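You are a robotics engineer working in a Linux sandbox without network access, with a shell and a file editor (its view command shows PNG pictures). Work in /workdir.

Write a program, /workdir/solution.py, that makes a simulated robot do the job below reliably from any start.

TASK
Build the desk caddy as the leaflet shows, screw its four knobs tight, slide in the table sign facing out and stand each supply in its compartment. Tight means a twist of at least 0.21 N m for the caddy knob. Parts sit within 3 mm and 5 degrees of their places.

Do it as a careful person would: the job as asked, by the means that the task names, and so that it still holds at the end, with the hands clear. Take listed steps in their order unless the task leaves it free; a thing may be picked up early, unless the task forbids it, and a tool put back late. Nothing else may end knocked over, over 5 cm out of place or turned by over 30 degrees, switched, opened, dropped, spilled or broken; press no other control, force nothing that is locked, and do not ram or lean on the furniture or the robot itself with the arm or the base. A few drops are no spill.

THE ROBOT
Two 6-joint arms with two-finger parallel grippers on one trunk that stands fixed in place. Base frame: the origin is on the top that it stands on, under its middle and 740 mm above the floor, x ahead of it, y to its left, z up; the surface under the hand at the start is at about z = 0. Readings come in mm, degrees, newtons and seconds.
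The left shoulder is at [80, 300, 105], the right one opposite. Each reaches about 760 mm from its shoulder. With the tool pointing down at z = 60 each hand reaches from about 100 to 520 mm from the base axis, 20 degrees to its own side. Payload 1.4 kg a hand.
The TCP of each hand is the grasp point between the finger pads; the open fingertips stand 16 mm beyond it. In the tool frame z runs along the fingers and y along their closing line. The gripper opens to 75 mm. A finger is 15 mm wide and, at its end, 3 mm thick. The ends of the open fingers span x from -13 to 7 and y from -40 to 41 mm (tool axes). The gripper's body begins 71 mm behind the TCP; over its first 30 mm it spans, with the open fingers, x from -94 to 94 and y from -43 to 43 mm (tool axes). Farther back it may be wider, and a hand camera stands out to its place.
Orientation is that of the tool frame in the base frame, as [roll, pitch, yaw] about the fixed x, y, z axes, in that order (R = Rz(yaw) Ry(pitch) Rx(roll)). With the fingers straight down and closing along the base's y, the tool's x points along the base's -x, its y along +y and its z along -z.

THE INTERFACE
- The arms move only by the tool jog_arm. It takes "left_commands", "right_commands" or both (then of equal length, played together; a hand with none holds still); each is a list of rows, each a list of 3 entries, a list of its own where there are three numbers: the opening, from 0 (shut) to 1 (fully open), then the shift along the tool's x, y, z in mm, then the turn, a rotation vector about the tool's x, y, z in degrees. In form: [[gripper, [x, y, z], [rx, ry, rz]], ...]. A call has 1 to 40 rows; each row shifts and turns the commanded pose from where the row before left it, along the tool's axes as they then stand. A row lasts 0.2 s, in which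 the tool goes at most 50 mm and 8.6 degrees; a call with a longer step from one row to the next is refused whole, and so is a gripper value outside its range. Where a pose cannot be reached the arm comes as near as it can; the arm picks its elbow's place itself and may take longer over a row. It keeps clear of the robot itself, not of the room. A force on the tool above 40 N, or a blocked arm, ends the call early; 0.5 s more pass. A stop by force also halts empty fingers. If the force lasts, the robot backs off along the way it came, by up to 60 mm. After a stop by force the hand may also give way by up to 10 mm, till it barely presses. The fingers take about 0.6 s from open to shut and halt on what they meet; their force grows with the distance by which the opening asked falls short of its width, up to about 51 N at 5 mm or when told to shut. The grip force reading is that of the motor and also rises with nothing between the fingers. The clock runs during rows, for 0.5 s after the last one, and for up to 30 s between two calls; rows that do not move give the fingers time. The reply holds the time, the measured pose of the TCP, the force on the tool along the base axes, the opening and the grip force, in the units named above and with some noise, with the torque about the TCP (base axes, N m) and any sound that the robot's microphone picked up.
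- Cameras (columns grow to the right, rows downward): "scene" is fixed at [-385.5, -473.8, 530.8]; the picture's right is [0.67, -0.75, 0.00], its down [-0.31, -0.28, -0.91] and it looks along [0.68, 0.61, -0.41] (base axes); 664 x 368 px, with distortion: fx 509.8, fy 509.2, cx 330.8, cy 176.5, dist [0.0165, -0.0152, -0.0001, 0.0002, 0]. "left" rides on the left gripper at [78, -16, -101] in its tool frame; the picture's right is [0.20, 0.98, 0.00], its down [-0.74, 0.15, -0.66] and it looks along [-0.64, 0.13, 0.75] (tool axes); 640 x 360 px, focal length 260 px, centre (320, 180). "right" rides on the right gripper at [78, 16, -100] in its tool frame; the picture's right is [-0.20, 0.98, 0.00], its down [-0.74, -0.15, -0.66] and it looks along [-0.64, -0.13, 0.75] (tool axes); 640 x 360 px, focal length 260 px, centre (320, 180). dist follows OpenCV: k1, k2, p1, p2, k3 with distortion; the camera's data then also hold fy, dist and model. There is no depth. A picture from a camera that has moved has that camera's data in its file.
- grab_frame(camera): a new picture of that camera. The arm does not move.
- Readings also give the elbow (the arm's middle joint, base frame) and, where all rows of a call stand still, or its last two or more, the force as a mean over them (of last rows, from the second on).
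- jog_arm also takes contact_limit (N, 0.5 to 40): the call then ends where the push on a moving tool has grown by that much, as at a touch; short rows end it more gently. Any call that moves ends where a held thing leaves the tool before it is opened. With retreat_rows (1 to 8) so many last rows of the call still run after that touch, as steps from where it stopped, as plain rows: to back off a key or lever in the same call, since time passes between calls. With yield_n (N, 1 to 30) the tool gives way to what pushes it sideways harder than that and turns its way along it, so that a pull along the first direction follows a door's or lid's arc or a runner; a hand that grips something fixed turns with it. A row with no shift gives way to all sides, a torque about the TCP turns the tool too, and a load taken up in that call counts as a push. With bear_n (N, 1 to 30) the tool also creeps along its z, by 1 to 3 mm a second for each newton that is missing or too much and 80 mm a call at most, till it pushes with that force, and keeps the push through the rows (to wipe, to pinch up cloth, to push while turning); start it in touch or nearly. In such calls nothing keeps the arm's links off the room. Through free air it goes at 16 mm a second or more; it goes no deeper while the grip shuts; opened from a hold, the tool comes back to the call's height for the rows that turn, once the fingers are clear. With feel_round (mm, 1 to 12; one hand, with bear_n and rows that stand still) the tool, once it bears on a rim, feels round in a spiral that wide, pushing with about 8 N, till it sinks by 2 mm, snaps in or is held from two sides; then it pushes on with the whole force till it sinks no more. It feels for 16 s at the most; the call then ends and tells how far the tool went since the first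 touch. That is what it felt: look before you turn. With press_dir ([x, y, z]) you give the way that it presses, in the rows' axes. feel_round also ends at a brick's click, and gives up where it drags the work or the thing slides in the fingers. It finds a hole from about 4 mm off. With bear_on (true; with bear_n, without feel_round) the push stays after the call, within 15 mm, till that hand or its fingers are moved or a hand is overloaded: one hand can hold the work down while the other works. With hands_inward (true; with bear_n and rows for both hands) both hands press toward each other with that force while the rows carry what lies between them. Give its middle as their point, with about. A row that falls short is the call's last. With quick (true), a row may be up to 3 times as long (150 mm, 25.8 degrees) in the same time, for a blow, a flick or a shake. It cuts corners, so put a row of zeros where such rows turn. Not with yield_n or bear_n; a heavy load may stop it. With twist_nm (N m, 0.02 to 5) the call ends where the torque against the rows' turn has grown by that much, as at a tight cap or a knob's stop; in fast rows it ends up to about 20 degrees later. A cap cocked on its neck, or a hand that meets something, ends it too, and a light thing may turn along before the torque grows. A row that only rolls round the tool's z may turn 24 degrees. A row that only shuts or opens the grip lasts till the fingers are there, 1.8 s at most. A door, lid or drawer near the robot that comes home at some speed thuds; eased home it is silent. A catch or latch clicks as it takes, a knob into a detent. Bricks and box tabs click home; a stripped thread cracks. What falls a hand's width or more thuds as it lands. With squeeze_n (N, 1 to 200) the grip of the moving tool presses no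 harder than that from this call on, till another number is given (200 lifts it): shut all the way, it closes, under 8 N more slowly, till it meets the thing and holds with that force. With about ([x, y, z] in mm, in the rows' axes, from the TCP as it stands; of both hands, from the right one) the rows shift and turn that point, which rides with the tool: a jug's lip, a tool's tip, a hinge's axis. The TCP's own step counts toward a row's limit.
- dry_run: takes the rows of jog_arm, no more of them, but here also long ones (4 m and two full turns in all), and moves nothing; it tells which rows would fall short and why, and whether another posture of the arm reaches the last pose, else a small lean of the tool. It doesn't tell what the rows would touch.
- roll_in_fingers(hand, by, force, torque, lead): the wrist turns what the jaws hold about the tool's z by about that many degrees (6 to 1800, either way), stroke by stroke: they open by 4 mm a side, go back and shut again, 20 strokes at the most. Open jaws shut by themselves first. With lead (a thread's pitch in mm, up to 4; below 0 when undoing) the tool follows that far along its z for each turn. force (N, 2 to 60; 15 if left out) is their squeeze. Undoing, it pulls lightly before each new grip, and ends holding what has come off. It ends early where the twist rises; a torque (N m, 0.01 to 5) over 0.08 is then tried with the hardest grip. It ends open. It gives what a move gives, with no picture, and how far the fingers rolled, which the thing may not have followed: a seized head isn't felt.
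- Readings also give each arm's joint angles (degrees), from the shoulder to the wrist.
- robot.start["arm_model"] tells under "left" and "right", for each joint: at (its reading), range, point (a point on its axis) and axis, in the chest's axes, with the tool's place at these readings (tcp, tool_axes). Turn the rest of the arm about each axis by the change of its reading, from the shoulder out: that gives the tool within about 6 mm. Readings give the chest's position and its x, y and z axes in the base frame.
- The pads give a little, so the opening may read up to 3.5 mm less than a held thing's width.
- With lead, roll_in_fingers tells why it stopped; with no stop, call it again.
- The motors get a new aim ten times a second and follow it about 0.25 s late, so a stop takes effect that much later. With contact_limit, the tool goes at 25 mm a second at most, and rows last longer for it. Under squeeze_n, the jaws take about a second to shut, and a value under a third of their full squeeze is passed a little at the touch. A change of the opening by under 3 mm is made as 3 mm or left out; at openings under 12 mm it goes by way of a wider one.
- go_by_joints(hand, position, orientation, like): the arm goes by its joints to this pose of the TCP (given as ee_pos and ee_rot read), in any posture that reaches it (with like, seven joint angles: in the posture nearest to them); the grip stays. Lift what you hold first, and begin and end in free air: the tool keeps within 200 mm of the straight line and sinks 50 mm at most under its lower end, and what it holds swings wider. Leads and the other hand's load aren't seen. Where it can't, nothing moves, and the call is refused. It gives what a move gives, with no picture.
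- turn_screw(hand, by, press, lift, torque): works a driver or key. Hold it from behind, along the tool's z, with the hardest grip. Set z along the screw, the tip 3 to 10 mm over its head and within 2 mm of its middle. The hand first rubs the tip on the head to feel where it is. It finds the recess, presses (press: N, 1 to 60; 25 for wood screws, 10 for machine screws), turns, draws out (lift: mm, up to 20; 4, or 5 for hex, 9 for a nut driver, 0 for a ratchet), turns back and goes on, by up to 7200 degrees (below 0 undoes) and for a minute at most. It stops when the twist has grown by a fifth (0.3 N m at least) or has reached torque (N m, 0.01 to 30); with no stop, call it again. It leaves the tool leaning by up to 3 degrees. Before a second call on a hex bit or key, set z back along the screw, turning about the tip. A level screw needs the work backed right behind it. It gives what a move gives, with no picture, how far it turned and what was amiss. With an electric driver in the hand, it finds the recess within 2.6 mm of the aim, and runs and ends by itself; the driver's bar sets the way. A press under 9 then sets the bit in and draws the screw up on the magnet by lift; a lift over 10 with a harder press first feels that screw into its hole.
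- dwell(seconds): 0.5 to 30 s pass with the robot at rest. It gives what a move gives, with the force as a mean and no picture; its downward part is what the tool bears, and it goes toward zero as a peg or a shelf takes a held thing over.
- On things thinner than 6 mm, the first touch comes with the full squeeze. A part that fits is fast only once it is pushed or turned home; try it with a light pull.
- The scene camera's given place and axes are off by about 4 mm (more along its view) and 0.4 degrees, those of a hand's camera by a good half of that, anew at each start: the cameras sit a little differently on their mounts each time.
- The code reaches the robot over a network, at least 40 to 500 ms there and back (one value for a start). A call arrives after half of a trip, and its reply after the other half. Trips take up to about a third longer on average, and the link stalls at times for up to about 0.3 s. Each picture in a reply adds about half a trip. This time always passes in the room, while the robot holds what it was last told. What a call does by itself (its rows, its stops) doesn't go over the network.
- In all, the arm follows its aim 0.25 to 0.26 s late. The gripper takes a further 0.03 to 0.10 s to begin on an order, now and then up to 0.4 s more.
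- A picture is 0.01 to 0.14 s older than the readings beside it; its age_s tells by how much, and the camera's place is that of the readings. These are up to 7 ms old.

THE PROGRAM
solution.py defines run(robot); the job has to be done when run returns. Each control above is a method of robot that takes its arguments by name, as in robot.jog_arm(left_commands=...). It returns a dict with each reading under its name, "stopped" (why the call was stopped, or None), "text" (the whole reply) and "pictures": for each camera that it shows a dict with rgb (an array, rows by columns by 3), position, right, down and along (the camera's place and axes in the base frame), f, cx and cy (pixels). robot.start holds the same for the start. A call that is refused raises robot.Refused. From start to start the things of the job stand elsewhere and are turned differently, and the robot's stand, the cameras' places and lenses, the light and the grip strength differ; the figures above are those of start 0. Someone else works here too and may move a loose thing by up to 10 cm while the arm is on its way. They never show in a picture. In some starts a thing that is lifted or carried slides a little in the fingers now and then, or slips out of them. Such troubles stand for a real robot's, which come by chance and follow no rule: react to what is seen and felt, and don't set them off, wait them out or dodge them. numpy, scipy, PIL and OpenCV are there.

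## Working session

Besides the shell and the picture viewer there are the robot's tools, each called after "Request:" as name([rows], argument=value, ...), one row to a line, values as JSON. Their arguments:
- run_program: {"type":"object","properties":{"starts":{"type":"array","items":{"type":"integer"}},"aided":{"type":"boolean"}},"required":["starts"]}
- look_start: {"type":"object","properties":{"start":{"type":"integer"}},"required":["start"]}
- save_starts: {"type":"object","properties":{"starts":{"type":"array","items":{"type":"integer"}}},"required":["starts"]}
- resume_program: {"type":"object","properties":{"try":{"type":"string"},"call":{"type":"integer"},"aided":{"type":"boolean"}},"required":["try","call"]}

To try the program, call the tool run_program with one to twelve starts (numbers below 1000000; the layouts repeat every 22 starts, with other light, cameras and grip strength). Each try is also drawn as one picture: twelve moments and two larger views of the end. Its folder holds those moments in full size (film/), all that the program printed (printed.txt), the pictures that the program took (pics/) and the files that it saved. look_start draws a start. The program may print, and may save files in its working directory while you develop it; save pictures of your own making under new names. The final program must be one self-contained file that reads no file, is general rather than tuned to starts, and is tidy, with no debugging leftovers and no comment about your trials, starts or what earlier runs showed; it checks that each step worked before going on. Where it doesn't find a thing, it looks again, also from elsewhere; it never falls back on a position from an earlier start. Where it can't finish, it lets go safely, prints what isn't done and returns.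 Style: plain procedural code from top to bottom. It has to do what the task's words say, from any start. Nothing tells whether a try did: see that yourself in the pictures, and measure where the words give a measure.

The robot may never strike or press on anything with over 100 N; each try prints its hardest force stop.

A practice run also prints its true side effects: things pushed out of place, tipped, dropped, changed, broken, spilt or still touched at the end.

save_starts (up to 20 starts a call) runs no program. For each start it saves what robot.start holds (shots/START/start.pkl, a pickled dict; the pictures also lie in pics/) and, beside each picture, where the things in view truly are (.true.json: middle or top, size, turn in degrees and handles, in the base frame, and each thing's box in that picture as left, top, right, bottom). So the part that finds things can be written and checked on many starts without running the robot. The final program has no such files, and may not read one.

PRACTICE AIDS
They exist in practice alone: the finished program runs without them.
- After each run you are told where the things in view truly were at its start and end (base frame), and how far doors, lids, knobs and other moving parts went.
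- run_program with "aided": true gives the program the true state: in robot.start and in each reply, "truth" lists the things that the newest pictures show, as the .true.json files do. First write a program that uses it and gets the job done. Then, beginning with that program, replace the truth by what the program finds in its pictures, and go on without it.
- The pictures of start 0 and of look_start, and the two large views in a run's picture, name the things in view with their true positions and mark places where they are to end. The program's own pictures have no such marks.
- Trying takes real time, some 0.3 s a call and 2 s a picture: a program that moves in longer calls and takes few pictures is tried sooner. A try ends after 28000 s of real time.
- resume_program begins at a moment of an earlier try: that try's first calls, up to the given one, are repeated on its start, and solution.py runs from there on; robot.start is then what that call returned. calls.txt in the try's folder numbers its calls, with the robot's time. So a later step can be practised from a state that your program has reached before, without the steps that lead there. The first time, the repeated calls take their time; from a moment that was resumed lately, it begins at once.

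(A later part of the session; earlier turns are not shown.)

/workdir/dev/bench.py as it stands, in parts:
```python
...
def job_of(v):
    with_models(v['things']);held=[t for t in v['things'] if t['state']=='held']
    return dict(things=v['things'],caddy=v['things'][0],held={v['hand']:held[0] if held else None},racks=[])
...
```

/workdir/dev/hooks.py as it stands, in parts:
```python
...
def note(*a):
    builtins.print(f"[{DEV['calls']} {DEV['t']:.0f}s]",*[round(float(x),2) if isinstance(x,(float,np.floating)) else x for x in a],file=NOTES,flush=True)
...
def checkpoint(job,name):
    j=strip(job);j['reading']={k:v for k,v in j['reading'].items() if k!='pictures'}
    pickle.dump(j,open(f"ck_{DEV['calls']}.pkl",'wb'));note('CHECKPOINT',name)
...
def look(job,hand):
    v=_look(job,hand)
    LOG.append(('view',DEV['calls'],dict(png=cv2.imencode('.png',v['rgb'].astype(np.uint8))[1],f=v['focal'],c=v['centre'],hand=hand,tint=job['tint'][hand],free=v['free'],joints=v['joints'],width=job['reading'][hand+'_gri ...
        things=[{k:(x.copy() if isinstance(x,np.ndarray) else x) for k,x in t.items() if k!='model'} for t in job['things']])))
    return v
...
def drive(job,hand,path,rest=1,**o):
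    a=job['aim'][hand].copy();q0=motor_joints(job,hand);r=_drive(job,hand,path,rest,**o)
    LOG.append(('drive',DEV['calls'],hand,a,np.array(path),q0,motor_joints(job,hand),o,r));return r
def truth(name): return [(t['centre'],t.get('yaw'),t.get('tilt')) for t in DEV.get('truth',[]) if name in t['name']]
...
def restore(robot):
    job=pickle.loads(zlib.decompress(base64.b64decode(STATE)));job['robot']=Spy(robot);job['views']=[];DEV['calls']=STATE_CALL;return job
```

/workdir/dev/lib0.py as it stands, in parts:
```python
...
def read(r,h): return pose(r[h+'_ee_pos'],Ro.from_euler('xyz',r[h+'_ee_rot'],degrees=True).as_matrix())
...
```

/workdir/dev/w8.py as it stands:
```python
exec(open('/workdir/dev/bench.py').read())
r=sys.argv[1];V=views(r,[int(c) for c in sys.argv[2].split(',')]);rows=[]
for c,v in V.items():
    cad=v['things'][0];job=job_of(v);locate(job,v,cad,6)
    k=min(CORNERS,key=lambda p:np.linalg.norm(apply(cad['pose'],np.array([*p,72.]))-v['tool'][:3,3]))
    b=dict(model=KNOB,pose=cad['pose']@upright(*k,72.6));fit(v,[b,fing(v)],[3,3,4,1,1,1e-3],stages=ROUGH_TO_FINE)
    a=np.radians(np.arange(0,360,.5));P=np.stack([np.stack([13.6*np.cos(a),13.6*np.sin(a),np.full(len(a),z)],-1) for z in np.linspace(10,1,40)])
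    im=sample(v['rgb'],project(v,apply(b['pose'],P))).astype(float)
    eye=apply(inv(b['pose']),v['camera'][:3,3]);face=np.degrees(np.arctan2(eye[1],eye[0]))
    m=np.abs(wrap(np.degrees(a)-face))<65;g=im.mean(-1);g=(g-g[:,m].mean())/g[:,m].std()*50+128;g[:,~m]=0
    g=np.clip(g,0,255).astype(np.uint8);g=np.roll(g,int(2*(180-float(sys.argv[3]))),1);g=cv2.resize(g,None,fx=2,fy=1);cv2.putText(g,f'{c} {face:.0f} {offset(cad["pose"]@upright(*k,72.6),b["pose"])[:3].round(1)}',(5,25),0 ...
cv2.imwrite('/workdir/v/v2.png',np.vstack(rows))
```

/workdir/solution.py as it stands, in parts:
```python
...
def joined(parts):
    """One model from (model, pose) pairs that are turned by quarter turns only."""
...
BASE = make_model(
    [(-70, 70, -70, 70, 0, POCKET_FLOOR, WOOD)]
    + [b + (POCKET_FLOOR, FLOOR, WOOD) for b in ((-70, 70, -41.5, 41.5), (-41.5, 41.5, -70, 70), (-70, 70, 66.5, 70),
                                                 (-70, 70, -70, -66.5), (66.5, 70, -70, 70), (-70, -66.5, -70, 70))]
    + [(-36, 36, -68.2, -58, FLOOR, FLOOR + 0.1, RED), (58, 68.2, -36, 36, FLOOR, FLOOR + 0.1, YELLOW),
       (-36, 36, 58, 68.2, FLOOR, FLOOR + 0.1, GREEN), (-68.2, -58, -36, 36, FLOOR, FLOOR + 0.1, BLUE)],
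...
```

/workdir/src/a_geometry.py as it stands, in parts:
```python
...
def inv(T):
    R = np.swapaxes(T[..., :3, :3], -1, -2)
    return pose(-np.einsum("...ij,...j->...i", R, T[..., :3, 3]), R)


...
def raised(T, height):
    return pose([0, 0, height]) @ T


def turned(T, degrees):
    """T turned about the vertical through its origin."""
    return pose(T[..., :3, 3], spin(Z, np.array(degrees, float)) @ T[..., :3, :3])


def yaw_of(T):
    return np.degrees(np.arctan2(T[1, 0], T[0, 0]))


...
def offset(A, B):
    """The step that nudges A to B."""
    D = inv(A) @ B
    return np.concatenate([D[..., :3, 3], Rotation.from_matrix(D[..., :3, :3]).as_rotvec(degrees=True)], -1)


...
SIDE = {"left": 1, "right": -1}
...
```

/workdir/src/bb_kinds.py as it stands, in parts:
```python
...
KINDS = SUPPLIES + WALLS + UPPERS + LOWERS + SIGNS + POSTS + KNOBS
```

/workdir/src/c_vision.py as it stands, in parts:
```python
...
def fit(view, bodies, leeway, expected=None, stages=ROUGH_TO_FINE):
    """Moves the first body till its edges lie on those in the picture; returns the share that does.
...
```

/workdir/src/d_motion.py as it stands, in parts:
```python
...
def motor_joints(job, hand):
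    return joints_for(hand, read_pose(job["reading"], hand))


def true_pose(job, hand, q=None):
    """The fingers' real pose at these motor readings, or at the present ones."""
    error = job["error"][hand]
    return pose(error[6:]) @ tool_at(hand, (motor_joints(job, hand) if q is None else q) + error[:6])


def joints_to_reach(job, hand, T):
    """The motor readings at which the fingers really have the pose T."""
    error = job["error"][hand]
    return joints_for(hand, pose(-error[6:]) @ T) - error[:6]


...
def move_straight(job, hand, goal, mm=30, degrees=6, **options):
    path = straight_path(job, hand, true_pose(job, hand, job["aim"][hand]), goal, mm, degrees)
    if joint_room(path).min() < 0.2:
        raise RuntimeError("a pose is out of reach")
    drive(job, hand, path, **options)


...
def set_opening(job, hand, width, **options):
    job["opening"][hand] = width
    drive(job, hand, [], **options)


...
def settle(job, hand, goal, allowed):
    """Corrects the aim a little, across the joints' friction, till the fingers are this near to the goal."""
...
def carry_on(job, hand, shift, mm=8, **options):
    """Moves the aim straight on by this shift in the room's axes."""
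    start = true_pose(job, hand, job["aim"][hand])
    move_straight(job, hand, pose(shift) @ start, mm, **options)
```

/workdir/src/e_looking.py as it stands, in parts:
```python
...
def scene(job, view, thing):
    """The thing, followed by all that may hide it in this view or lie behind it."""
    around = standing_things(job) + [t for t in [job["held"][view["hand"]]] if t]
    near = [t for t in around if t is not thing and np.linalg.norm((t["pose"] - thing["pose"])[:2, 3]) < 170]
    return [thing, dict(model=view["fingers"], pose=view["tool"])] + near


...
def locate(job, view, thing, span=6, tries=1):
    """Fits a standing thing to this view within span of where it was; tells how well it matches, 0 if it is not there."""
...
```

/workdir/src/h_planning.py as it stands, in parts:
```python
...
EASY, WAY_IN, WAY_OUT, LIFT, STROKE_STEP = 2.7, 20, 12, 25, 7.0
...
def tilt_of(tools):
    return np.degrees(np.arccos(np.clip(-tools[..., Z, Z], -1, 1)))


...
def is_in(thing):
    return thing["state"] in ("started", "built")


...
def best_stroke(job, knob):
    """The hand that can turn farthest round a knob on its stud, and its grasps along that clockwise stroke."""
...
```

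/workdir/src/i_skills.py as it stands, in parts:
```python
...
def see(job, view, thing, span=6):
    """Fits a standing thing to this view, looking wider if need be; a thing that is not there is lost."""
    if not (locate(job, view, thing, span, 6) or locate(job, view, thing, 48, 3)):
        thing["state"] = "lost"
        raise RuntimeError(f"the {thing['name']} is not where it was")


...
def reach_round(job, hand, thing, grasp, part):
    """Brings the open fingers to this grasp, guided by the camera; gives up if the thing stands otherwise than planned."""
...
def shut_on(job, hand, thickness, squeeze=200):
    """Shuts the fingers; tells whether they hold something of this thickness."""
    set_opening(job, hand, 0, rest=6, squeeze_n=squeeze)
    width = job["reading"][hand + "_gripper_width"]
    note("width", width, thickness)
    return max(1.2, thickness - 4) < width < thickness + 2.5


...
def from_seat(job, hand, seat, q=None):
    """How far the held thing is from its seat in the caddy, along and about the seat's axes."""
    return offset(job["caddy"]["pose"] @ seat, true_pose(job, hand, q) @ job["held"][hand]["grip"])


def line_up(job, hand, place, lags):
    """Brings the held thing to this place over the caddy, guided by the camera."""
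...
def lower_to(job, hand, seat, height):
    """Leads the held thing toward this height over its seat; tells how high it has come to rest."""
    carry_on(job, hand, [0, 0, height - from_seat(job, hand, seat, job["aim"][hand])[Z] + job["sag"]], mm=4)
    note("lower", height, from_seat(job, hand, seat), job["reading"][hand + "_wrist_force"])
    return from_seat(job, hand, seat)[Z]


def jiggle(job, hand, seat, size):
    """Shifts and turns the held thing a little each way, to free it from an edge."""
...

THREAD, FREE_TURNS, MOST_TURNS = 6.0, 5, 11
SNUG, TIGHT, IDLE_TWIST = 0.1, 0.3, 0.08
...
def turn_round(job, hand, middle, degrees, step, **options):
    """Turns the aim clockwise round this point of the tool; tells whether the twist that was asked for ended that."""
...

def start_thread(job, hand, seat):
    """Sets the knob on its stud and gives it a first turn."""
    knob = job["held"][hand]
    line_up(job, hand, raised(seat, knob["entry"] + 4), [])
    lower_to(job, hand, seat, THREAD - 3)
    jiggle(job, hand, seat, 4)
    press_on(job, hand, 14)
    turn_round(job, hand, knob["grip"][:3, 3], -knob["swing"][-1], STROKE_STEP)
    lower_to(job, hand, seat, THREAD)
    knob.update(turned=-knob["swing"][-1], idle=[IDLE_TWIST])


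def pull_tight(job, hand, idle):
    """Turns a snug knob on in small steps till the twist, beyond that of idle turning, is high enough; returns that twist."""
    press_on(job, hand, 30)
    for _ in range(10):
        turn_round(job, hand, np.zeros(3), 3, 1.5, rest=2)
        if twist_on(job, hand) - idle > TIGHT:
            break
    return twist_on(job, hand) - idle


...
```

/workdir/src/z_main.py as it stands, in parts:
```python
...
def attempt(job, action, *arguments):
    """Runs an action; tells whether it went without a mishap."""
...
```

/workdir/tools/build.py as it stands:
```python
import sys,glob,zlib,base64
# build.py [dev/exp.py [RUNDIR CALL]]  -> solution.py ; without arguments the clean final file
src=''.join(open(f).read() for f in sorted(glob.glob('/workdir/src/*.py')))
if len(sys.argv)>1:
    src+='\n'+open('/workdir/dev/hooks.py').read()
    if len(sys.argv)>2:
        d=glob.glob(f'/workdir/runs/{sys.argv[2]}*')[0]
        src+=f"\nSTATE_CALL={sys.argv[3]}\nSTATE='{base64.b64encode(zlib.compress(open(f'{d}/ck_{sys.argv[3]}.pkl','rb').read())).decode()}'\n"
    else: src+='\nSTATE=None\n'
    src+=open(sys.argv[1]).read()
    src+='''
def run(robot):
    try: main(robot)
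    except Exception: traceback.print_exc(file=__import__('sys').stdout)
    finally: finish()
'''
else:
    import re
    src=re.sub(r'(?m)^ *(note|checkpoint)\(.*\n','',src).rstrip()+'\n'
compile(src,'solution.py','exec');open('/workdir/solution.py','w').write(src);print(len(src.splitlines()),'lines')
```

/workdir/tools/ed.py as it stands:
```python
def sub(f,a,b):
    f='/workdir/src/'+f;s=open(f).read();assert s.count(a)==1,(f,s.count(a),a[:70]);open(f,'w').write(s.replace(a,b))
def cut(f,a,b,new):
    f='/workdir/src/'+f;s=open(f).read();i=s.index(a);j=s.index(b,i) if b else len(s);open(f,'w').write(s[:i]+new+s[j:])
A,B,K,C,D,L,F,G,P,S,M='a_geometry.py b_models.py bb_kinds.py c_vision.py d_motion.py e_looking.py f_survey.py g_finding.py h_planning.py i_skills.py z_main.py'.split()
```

```bash
cd /workdir && cat dev/hooks.py | head -70 && python3 - <<'E'
exec(open('/workdir/tools/ed.py').read())
cut(S,'def start_thread(job, hand, seat):','def pull_tight(','''def comes_along(job, hand, seat):
    """Pulls lightly at the held knob; tells whether the caddy rises with it."""
    caddy, knob, fits = job["caddy"], job["held"][hand], []
    lower_to(job, hand, seat, THREAD + PULL)
    view = look(job, hand)
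    for rise in (0, PULL):
        seen = dict(caddy, pose=raised(caddy["pose"], rise))
        share = fit(view, [seen] + scene(job, view, caddy)[1:], [4, 4, 8, 3, 3, 3])
        fits.append((share, offset(seen["pose"] @ seat, knob["pose"])[Z]))
    note("pull", fits[0], fits[1], from_seat(job, hand, seat))
    return max(fits)[1] < (THREAD + from_seat(job, hand, seat)[Z]) / 2


def start_thread(job, hand, seat):
    """Sets the knob on its stud, gives it a first turn and tries whether the thread has caught."""
    knob = job["held"][hand]
    line_up(job, hand, raised(seat, knob["entry"] + 4), [])
    lower_to(job, hand, seat, THREAD - 4)
    jiggle(job, hand, seat, 3)
    turn_round(job, hand, knob["grip"][:3, 3], -knob["swing"][-1], STROKE_STEP)
    if not comes_along(job, hand, seat):
        raise RuntimeError("the knob's thread has not caught")
    lower_to(job, hand, seat, THREAD - 1)
    knob.update(turned=-knob["swing"][-1], idle=[IDLE_TWIST])


''')
sub(S,'THREAD, FREE_TURNS, MOST_TURNS = 6.0, 5, 11','THREAD, PULL, FREE_TURNS, MOST_TURNS = 6.0, 11, 5, 11')
E
cat > dev/x8.py <<'E'
def relink(job):
    job.setdefault('play',dict.fromkeys(SIDE,np.zeros(6)))
    for t in job['things'][1:]:
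        k=[k for k in KINDS if k['name']==t['name']][0]
        t.update({a:b for a,b in k.items() if a!='signs'})
    job['caddy']['model']=joined([(BASE,np.eye(4))]+[(t['model'],t['seat']) for t in job['things'] if is_in(t)]) if any(is_in(t) for t in job['things']) else BASE

def lag6(job,hand): return (motor_joints(job,hand)-job['aim'][hand])[5]

def probe(job,hand,knob):
    v=look(job,hand);cad=dict(job['caddy'])
    for _ in range(2): s=fit(v,[cad]+scene(job,v,job['caddy'])[1:],[5,5,8,3,3,6])
    T=inv(cad['pose']@knob['seat'])@v['tool'];note('  PROBE',s,'tcp',T[:3,3],'tilt',tilt_of(T),'yaw',yaw_of(T),'caddy',yaw_of(cad['pose']),truth('base'))

def regrip(job,hand,knob,grasps,un,height):
    move_straight(job,hand,turned(un,yaw_of(true_pose(job,hand)@inv(un))),8,8);set_opening(job,hand,knob['thickness']+WAY_IN+8)
    tools=raised(job['caddy']['pose']@grasps,4);here=np.abs(offset(true_pose(job,hand),tools)[:,5]).argmin()
    drive(job,hand,joints_to_reach(job,hand,tools[:here+1:3][::-1]),quick=True)
    see(job,look(job,hand),job['caddy'],12);settle(job,hand,raised(job['caddy']['pose']@grasps[0],height),[2.2,2.2,1.5,2,2,4])

def main(robot):
    job=restore(robot);relink(job)
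    knobs=[t for t in job['things'] if t['name']=='knob']
    for k in knobs: k['seats']=k['seats'][(k['seats'][:,0,3]>0)&(k['seats'][:,1,3]>0)]
    for _ in range(6):
        if any(k['state']=='started' for k in knobs): break
        if not attempt(job,advance,knobs): attempt(job,recover)
    knob=[k for k in knobs if k['state']=='started'][0];caddy=job['caddy']
    hand,_,grasps=best_stroke(job,knob);stroke=STROKE_STEP*(len(grasps)-1)
    reach_round(job,hand,caddy,grasps[0],knob)
    while knob['turned']<1900:
        if not shut_on(job,hand,27.6): return
        un=true_pose(job,hand,job['aim'][hand]);a=min(stroke,1905-knob['turned']+5)
        turn_round(job,hand,np.zeros(3),a,18,quick=True);knob['turned']+=a;note('  total',knob['turned'],lag6(job,hand),truth('base'))
        regrip(job,hand,knob,grasps,un,1)
    checkpoint(job,'near')
    for depth in (8,8,12,12,12,16,16,20):
        if not shut_on(job,hand,27.6): return
        un=true_pose(job,hand,job['aim'][hand]);carry_on(job,hand,[0,0,-depth],mm=8);probe(job,hand,knob)
        for i in range(9):
            turn_round(job,hand,np.zeros(3),10,3.4,rest=1);knob['turned']+=10;note('  total',knob['turned'],'lag',lag6(job,hand),'z',job['reading'][hand+'_ee_pos'][2])
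            if i%1==0 and knob['turned']>2090 or i%3==2: probe(job,hand,knob)
            if job['reading'][hand+'_gripper_width']<25: break
        regrip(job,hand,knob,grasps,un,1);checkpoint(job,'after %d'%knob['turned'])
        if knob['turned']>2500: break
E
python3 tools/build.py dev/x8.py 028_start0 588
```

```text
# ---- dev hooks
import pickle,time,base64,zlib,traceback
np.set_printoptions(precision=2,suppress=True,linewidth=190)
LOG=[];DEV=dict(calls=0,t0=time.time(),t=0,ck=[])
import builtins
NOTES=open('notes.txt','w')
def note(*a):
    builtins.print(f"[{DEV['calls']} {DEV['t']:.0f}s]",*[round(float(x),2) if isinstance(x,(float,np.floating)) else x for x in a],file=NOTES,flush=True)
def print(*a):
    note(*a);builtins.print(f"[{DEV['calls']}]",*a)
def strip(job): return {k:v for k,v in job.items() if k not in('robot','views')}
def checkpoint(job,name):
    j=strip(job);j['reading']={k:v for k,v in j['reading'].items() if k!='pictures'}
    pickle.dump(j,open(f"ck_{DEV['calls']}.pkl",'wb'));note('CHECKPOINT',name)
class Spy:
    Refused=None
    def __init__(s,robot): s.r=robot;s.start=robot.start;s.Refused=robot.Refused
    def __getattr__(s,n):
        f=getattr(s.r,n)
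        def g(**k):
            DEV['calls']+=1;r=f(**k);DEV['t']=r.get('t',DEV['t'])
            if r.get('truth') is not None: DEV['truth']=r['truth']
            if r.get('stopped'): note('STOPPED',n,r['stopped'][:150])
            LOG.append(('call',DEV['calls'],n,k,{a:b for a,b in r.items() if a!='pictures'}))
            return r
        return g
_look=look
def look(job,hand):
    v=_look(job,hand)
    LOG.append(('view',DEV['calls'],dict(png=cv2.imencode('.png',v['rgb'].astype(np.uint8))[1],f=v['focal'],c=v['centre'],hand=hand,tint=job['tint'][hand],free=v['free'],joints=v['joints'],width=job['reading'][hand+'_gripper_width'],tool=v['tool'],camera=v['camera'],
        things=[{k:(x.copy() if isinstance(x,np.ndarray) else x) for k,x in t.items() if k!='model'} for t in job['things']])))
    return v
_drive=drive
def drive(job,hand,path,rest=1,**o):
    a=job['aim'][hand].copy();q0=motor_joints(job,hand);r=_drive(job,hand,path,rest,**o)
    LOG.append(('drive',DEV['calls'],hand,a,np.array(path),q0,motor_joints(job,hand),o,r));return r
def truth(name): return [(t['centre'],t.get('yaw'),t.get('tilt')) for t in DEV.get('truth',[]) if name in t['name']]
def finish():
    pickle.dump(LOG,open('log.pkl','wb'));note('real time',time.time()-DEV['t0'])
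def restore(robot):
    job=pickle.loads(zlib.decompress(base64.b64decode(STATE)));job['robot']=Spy(robot);job['views']=[];DEV['calls']=STATE_CALL;return job
2088 lines
```

Request:
resume_program(try="028_start0", call=588, aided=true)

```text
start 0: the program ran to its end; ended at 1396 s after 276 calls; force stops 0; side effects: none; picture: runs/031_start0/film.png
truly, at the start (base frame, mm): caddy base middle [263.0, 215.0, 40.0], turned 87.0 degrees; corner post middle [325.0, 504.0, 33.0], turned 103.0 degrees; yellow caddy wall middle [294.0, 405.0, 36.0], turned -90.0 degrees; green caddy wall middle [338.0, 405.0, 36.0], turned -90.0 degrees; blue caddy wall middle [250.0, 405.0, 36.0], turned -90.0 degrees; lower divider middle [255.0, 45.0, 35.0], turned -90.0 degrees; upper divider middle [295.0, 45.0, 35.0], turned -90.0 degrees; table sign middle [190.0, 45.0, 30.0], turned -90.0 degrees; crayon tube middle [364.0, 60.0, 51.0], turned 76.0 degrees; glue stick middle [125.0, -156.0, 55.0], turned -11.0 degrees; glue bottle middle [73.0, 125.0, 65.0], turned -99.0 degrees; pencil tube middle [219.0, -61.0, 56.0], turned 62.0 degrees; caddy knob middle [404.0, 351.0, 7.0], turned 82.0 degrees; caddy knob middle [400.0, 182.0, 7.0], turned 50.0 degrees; caddy knob middle [140.0, -47.0, 7.0], turned 47.0 degrees; caddy knob middle [373.0, -66.0, 7.0], turned 137.0 degrees
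truly, at the end (base frame, mm): caddy base middle [219.0, 203.0, 40.0], turned 57.0 degrees; corner post middle [145.0, 187.0, 40.0], turned -33.0 degrees; corner post middle [235.0, 128.0, 40.0], turned 57.0 degrees; corner post middle [294.0, 219.0, 40.0], turned 147.0 degrees; corner post middle [204.0, 278.0, 40.0], turned -123.0 degrees; red caddy wall middle [266.0, 173.0, 41.0], turned 57.0 degrees; yellow caddy wall middle [248.0, 247.0, 41.0], turned 147.0 degrees; green caddy wall middle [176.0, 232.0, 41.0], turned -123.0 degrees; blue caddy wall middle [191.0, 159.0, 41.0], turned -33.0 degrees; lower divider middle [220.0, 203.0, 40.0], turned -123.0 degrees; upper divider middle [220.0, 203.0, 40.0], turned -33.0 degrees; table sign middle [190.0, 45.0, 30.0], turned -90.0 degrees; glue stick middle [125.0, -156.0, 55.0], turned -11.0 degrees; glue bottle middle [73.0, 125.0, 65.0], turned -99.0 degrees; pencil tube middle [219.0, -62.0, 56.0], turned 62.0 degrees; caddy knob middle [404.0, 351.0, 7.0], turned 82.0 degrees
```

```bash
cd /workdir && grep -v "settle\|locate\|reach miss\|in hand\|line up\| turn 10 " runs/031_start0/notes.txt | cut -c1-190 | awk '/total .* lag/{t=$4" lag "$6" z "$8;next} /PROBE/{sub(/\[\(.*/,"");print t,$0;t="";next} {print}' | sed 's/  */ /g' | cut -c1-150
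```

```text
[588 0s] direct knob 0.72
[588 0s] choice build left knob 0.72 0.0 [54. 54.] 75.0
[596 1035s] at grasp [-1.45 -0.65 -1.23 0.41 0.52 -0.29]
[597 1037s] width 26.8 27.6
[601 1045s] CHECKPOINT over the seat knob
[607 1054s] lower 2.0 [-1.27 -0.24 6.41 0.17 -0.04 -0.18] [1.7, -1.5, 6.1]
[608 1056s] jiggle [-1.26 0.05 6.33 0.08 0.3 -0.18]
[609 1060s] turn 100 False 0.08 [2.9, -0.8, 8.5] 26.8 -99.24
[610 1062s] lower 17.0 [ 1.16 1.38 8.88 0.69 -1.6 -99.31] [-3.1, 1.5, -5.0]
[611 1062s] pull (np.float64(0.841248303934871), np.float64(5.668830655177217)) (np.float64(0.8426051560379919), np.float64(5.666627707140606)) [ 1.16
[612 1064s] lower 5.0 [ 0.97 1.21 6.8 0.57 -1.71 -99.41] [0.7, 0.3, 3.3]
[616 1068s] seated knob 0.77 0.92 [ 0.33 -0.2 0.96 -1.05 -0.19 -0. ]
[624 1085s] width 26.2 27.6
[625 1089s] turn 231.0 False 0.08 [3.2, -0.5, 2.8] 26.0 129.16
[625 1089s] total 331.0 1.46 [([269.0, 213.0, 41.0], 72.0, 0)]
[631 1098s] width 26.6 27.6
[632 1101s] turn 231.0 False 0.12 [3.4, -0.3, 0.6] 26.4 129.33
[632 1101s] total 562.0 1.6 [([266.0, 212.0, 40.0], 69.0, 0)]
[638 1111s] width 26.8 27.6
[639 1114s] turn 231.0 False 0.07 [1.7, -0.7, 0.8] 26.8 129.38
[639 1114s] total 793.0 1.66 [([265.0, 210.0, 41.0], 69.0, 0)]
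[646 1125s] width 26.0 27.6
[647 1129s] turn 231.0 False 0.06 [2.3, 0.1, -0.2] 26.0 129.33
[647 1129s] total 1024.0 2.26 [([261.0, 210.0, 41.0], 72.0, 1)]
[653 1138s] width 26.6 27.6
[654 1142s] turn 231.0 False 0.06 [2.3, -1.1, 3.5] 26.6 129.28
[654 1142s] total 1255.0 1.6 [([259.0, 210.0, 41.0], 73.0, 0)]
[660 1151s] width 26.8 27.6
[661 1155s] turn 231.0 False 0.07 [3.1, 0.8, 1.8] 26.8 129.57
[661 1155s] total 1486.0 1.48 [([259.0, 210.0, 41.0], 73.0, 0)]
[668 1165s] width 26.4 27.6
[669 1169s] turn 231.0 False 0.06 [4.3, -0.1, -0.3] 26.2 129.78
[669 1169s] total 1717.0 2.44 [([256.0, 213.0, 42.0], 75.0, 2)]
[675 1179s] width 26.4 27.6
[676 1182s] turn 193.0 False -0.04 [2.6, 3.9, 2.7] 26.6 167.57
[676 1182s] total 1910.0 1.41 [([254.0, 212.0, 41.0], 76.0, 1)]
[681 1189s] CHECKPOINT near
[682 1191s] width 26.4 27.6
 [684 1192s] PROBE 0.77 tcp [-0.3 0.29 21.32] tilt 0.7 yaw 144.67 caddy 76.27 
1940.0 lag 1.64 z 93.9 [688 1197s] PROBE 0.76 tcp [-0.01 0.19 20.69] tilt 1.28 yaw 117.13 caddy 75.81 
1970.0 lag 1.78 z 94.3 [692 1202s] PROBE 0.82 tcp [-0.05 0.75 20.81] tilt 0.33 yaw 87.35 caddy 75.72 
2000.0 lag 1.75 z 94.0 [696 1207s] PROBE 0.83 tcp [ 0.13 0.92 20.55] tilt 1.4 yaw 57.35 caddy 75.65 
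[705 1220s] CHECKPOINT after 2000
[706 1222s] width 26.2 27.6
 [708 1223s] PROBE 0.8 tcp [ 1.67 -1.25 18.38] tilt 0.82 yaw 145.38 caddy 76.0 
2030.0 lag 1.45 z 91.2 [712 1228s] PROBE 0.79 tcp [ 0.95 -2.11 17.74] tilt 0.74 yaw 116.62 caddy 75.68 
2060.0 lag 1.93 z 91.3 [716 1232s] PROBE 0.85 tcp [-0.22 -1.84 18. ] tilt 2.41 yaw 86.77 caddy 75.66 
2090.0 lag 1.8 z 91.1 [720 1237s] PROBE 0.83 tcp [-1.33 -1.37 17.8 ] tilt 3.03 yaw 56.81 caddy 75.61 
[729 1250s] CHECKPOINT after 2090
[730 1252s] width 26.2 27.6
 [732 1253s] PROBE 0.79 tcp [-1.64 1.31 20.25] tilt 0.71 yaw 145.01 caddy 76.14 
2100.0 lag 2.09 z 91.9 [734 1255s] PROBE 0.84 tcp [-1.41 1.62 19.92] tilt 0.65 yaw 135.91 caddy 76.03 
2110.0 lag 1.52 z 92.6 [736 1257s] PROBE 0.8 tcp [-1.21 1.8 19.91] tilt 0.45 yaw 125.67 caddy 75.98 
2120.0 lag 1.53 z 92.9 [738 1259s] PROBE 0.77 tcp [-0.95 1.98 19.94] tilt 0.67 yaw 116.16 caddy 75.88 
2130.0 lag 1.5 z 92.7 [740 1261s] PROBE 0.83 tcp [-0.68 2.2 19.78] tilt 0.47 yaw 105.99 caddy 75.84 
2140.0 lag 1.19 z 93.6 [742 1263s] PROBE 0.86 tcp [-0.38 2.26 19.8 ] tilt 0.84 yaw 96.04 caddy 75.89 
2150.0 lag 1.46 z 93.6 [744 1265s] PROBE 0.86 tcp [-0.1 2.41 19.76] tilt 0.81 yaw 86.39 caddy 75.84 
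2160.0 lag 1.47 z 93.4 [746 1267s] PROBE 0.84 tcp [ 0.19 2.38 19.56] tilt 0.81 yaw 76.53 caddy 75.82 
2170.0 lag 2.24 z 93.4 [748 1269s] PROBE 0.82 tcp [ 0.48 2.43 19.6 ] tilt 0.95 yaw 67.25 caddy 75.71 
2180.0 lag 3.26 z 93.2 [750 1271s] PROBE 0.83 tcp [ 0.73 2.31 19.45] tilt 1.24 yaw 58.43 caddy 75.64 
[756 1279s] CHECKPOINT after 2180
[757 1281s] width 26.4 27.6
 [759 1282s] PROBE 0.77 tcp [ 0.92 -0.04 21.55] tilt 1.4 yaw 144.95 caddy 75.95 
2190.0 lag 3.84 z 92.6 [761 1284s] PROBE 0.8 tcp [ 1.1 -0.05 21.42] tilt 2.24 yaw 142.02 caddy 71.85 
2200.0 lag 4.32 z 92.9 [763 1286s] PROBE 0.8 tcp [ 1.13 -0.26 21.17] tilt 2.17 yaw 139.72 caddy 64.34 
2210.0 lag 5.19 z 93.2 [765 1288s] PROBE 0.71 tcp [ 1.05 -0.29 21.12] tilt 2.11 yaw 134.51 caddy 60.64 
2220.0 lag 4.61 z 93.6 [767 1290s] PROBE 0.13 tcp [-1.95 6.13 25.5 ] tilt 5.65 yaw 105.81 caddy 79.5 
2230.0 lag 2.76 z 92.8 [769 1292s] PROBE 0.21 tcp [-0.85 9.23 27.1 ] tilt 6.49 yaw 103.19 caddy 70.52 
2240.0 lag 5.07 z 92.3 [771 1294s] PROBE 0.19 tcp [-2.17 9.3 27.19] tilt 5.92 yaw 96.38 caddy 69.33 
2250.0 lag 5.19 z 91.9 [773 1296s] PROBE 0.24 tcp [-0.52 4.75 24.35] tilt 3.5 yaw 89.56 caddy 66.39 
2260.0 lag 3.89 z 91.0 [775 1298s] PROBE 0.18 tcp [ 1.76 9.96 27.53] tilt 2.69 yaw 76.24 caddy 67.89 
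2270.0 lag 4.41 z 90.5 [777 1300s] PROBE 0.22 tcp [ 2.82 4.29 23.59] tilt 3.47 yaw 67.68 caddy 67.27 
[783 1308s] CHECKPOINT after 2270
[784 1310s] width 26.6 27.6
 [786 1312s] PROBE 0.8 tcp [-1.39 1.31 21.63] tilt 0.56 yaw 143.94 caddy 60.94 
2280.0 lag 3.63 z 93.7 [788 1314s] PROBE 0.77 tcp [-1.24 1.69 21.1 ] tilt 1.08 yaw 136.37 caddy 60.41 
2290.0 lag 5.67 z 94.1 [790 1316s] PROBE 0.78 tcp [-0.91 1.44 20.77] tilt 0.76 yaw 129.49 caddy 60.08 
2300.0 lag 4.39 z 93.7 [792 1317s] PROBE 0.83 tcp [-1.04 2.24 20.05] tilt 0.85 yaw 118.34 caddy 60.04 
2310.0 lag 3.32 z 93.2 [794 1319s] PROBE 0.85 tcp [-0.28 1.32 19.67] tilt 0.68 yaw 107.31 caddy 60.08 
2320.0 lag 5.47 z 93.1 [796 1321s] PROBE 0.89 tcp [-0.1 0.84 19.57] tilt 0.82 yaw 99.8 caddy 59.89 
2330.0 lag 4.16 z 92.9 [798 1323s] PROBE 0.88 tcp [-0.03 1.81 19.22] tilt 0.94 yaw 88.4 caddy 59.9 
2340.0 lag 3.13 z 92.5 [800 1325s] PROBE 0.83 tcp [-0.1 0.51 18.8 ] tilt 1.47 yaw 77.29 caddy 59.82 
2350.0 lag 5.39 z 92.4 [802 1327s] PROBE 0.8 tcp [-0.42 -0.06 18.92] tilt 1.93 yaw 69.76 caddy 59.64 
2360.0 lag 4.83 z 92.0 [804 1329s] PROBE 0.86 tcp [ 0.25 1.3 18.47] tilt 2.04 yaw 59.21 caddy 59.29 
[810 1338s] CHECKPOINT after 2360
[811 1340s] width 26.8 27.6
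 [813 1341s] PROBE 0.78 tcp [ 1.83 -0.9 21.79] tilt 1.24 yaw 144.66 caddy 60.15 
2370.0 lag 3.05 z 92.7 [815 1343s] PROBE 0.78 tcp [ 1.37 -0.61 21.01] tilt 1.48 yaw 136.55 caddy 59.96 
2380.0 lag 4.67 z 92.7 [817 1344s] PROBE 0.77 tcp [ 0.88 -0.58 20.58] tilt 0.98 yaw 129.25 caddy 59.34 
2390.0 lag 5.48 z 93.2 [819 1346s] PROBE 0.82 tcp [ 0.56 -0.57 20.21] tilt 0.59 yaw 120.65 caddy 59.23 
2400.0 lag 4.88 z 92.7 [821 1349s] PROBE 0.85 tcp [ 0.27 -0.02 19.32] tilt 1.01 yaw 110.0 caddy 59.09 
2410.0 lag 3.76 z 91.9 [823 1351s] PROBE 0.89 tcp [ 0.12 0.55 18.46] tilt 1.77 yaw 98.24 caddy 59.09 
2420.0 lag 5.11 z 91.7 [825 1353s] PROBE 0.86 tcp [ 0.13 -0.44 18.16] tilt 1.84 yaw 90.45 caddy 58.88 
2430.0 lag 5.28 z 90.7 [827 1355s] PROBE 0.84 tcp [ 0.05 -0.04 17.2 ] tilt 2.13 yaw 80.44 caddy 58.89 
2440.0 lag 4.14 z 89.7 [829 1357s] PROBE 0.82 tcp [ 0.08 0.64 16.4 ] tilt 2.55 yaw 68.96 caddy 58.67 
2450.0 lag 5.17 z 89.3 [831 1359s] PROBE 0.85 tcp [-0.37 -0.21 15.99] tilt 2.83 yaw 60.59 caddy 58.34 
[838 1368s] CHECKPOINT after 2450
[839 1370s] width 26.4 27.6
 [841 1372s] PROBE 0.79 tcp [-0.65 1.15 22.15] tilt 2.02 yaw 146.13 caddy 59.05 
2460.0 lag 5.57 z 93.3 [843 1374s] PROBE 0.76 tcp [-0.55 1.26 21.68] tilt 2.8 yaw 142.67 caddy 56.66 
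2470.0 lag 3.84 z 92.3 [845 1376s] PROBE 0.77 tcp [-1.05 2.17 20.32] tilt 2.56 yaw 131.35 caddy 56.39 
2480.0 lag 3.81 z 91.9 [847 1378s] PROBE 0.86 tcp [-0.36 1.52 19.61] tilt 2.05 yaw 121.65 caddy 56.3 
2490.0 lag 5.68 z 91.7 [849 1380s] PROBE 0.85 tcp [-0.38 1.98 18.85] tilt 1.89 yaw 113.94 caddy 56.24 
2500.0 lag 4.62 z 91.5 [851 1382s] PROBE 0.88 tcp [-0.35 2.39 17.81] tilt 0.99 yaw 102.32 caddy 56.27 
2510.0 lag 3.8 z 90.8 [853 1384s] PROBE 0.86 tcp [-0.01 0.95 17.21] tilt 1.51 yaw 91.58 caddy 56.24 
2520.0 lag 5.88 z 90.3 [855 1386s] PROBE 0.81 tcp [ 0.11 1.89 16.64] tilt 1.44 yaw 83.88 caddy 56.12 
2530.0 lag 4.48 z 89.3 [857 1388s] PROBE 0.79 tcp [ 0.38 2.14 15.59] tilt 1.37 yaw 72.56 caddy 55.94 
2540.0 lag 3.65 z 88.9 [859 1390s] PROBE 0.86 tcp [ 0.64 2.19 15.36] tilt 1.83 yaw 61.35 caddy 55.95 
[864 1396s] CHECKPOINT after 2540
[864 1396s] real time 659.98
```

```bash
cd /workdir && grep " turn 10 " runs/031_start0/notes.txt | awk '{printf "%s %s Fz%s w%s | ", $1,$6,$9,$10; if(NR%9==0) print ""}'; python3 - <<'E'
import re
s=open('/workdir/dev/w8.py').read()
s=s.replace("job=job_of(v);locate(job,v,cad,6)","job=job_of(v);locate(job,v,cad,28,3)").replace("g=np.roll(g,int(2*(180-float(sys.argv[3]))),1);g=cv2.resize(g,None,fx=2,fy=1)","g=np.roll(g,int(2*(180-float(sys.argv[3]))),1);g=cv2.resize(g,None,fx=2,fy=.6)").replace("(5,25),0,.6","(5,18),0,.5")
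open('/workdir/dev/w8.py','w').write(s)
E
python3 dev/w8.py 031_start0 742,744,746,748,750,759,761,763,765,786,788,790,792,794,796,798,800,802,804,813,815,817,819,821,823,825,827,829,831,841,843,845,847,849,851,853,855 110
```

```text
[685 0.14 Fz5.8] w26.4 | [686 0.1 Fz7.8] w26.4 | [687 0.1 Fz8.0] w26.4 | [689 0.06 Fz7.5] w26.4 | [690 0.12 Fz8.1] w26.4 | [691 0.08 Fz8.0] w26.4 | [693 0.11 Fz9.2] w26.4 | [694 0.07 Fz8.7] w26.4 | [695 0.08 Fz8.5] w26.4 | 
[709 0.1 Fz6.5] w26.2 | [710 0.12 Fz6.5] w26.2 | [711 0.09 Fz6.1] w26.2 | [713 0.08 Fz5.8] w26.0 | [714 0.12 Fz6.0] w26.0 | [715 0.07 Fz6.8] w26.0 | [717 0.08 Fz4.6] w26.0 | [718 0.14 Fz5.9] w26.0 | [719 0.11 Fz3.5] w26.0 | 
[733 0.11 Fz10.7] w26.2 | [735 0.08 Fz11.3] w26.2 | [737 0.07 Fz10.5] w26.2 | [739 0.1 Fz9.8] w26.2 | [741 0.08 Fz11.3] w26.2 | [743 0.11 Fz9.3] w26.2 | [745 0.09 Fz9.3] w26.2 | [747 0.15 Fz9.2] w26.2 | [749 0.33 Fz10.3] w26.2 | 
[760 0.35 Fz12.1] w26.4 | [762 0.46 Fz10.8] w26.4 | [764 0.6 Fz10.4] w26.4 | [766 0.52 Fz10.9] w26.8 | [768 0.25 Fz9.1] w26.6 | [770 0.55 Fz9.6] w26.4 | [772 0.6 Fz9.2] w26.8 | [774 0.34 Fz7.8] w26.8 | [776 0.45 Fz8.3] w26.4 | 
[787 0.41 Fz6.6] w26.2 | [789 0.63 Fz5.9] w26.4 | [791 0.48 Fz7.2] w26.8 | [793 0.29 Fz6.1] w26.2 | [795 0.64 Fz6.3] w26.4 | [797 0.39 Fz7.6] w26.8 | [799 0.31 Fz6.6] w26.4 | [801 0.61 Fz3.8] w26.4 | [803 0.46 Fz5.6] w26.8 | 
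[814 0.23 Fz10.4] w26.2 | [816 0.5 Fz10.2] w26.2 | [818 0.57 Fz10.9] w26.4 | [820 0.47 Fz8.7] w26.8 | [822 0.23 Fz9.3] w26.4 | [824 0.5 Fz9.9] w26.2 | [826 0.52 Fz8.5] w26.8 | [828 0.26 Fz8.2] w26.6 | [830 0.44 Fz6.7] w26.0 | 
[842 0.51 Fz14.1] w26.8 | [844 0.33 Fz11.1] w26.8 | [846 0.42 Fz11.1] w26.4 | [848 0.59 Fz13.1] w26.8 | [850 0.35 Fz11.1] w26.8 | [852 0.26 Fz11.7] w26.4 | [854 0.58 Fz12.4] w26.4 | [856 0.4 Fz8.5] w26.8 | [858 0.22 Fz8.7] w26.8 | 
```

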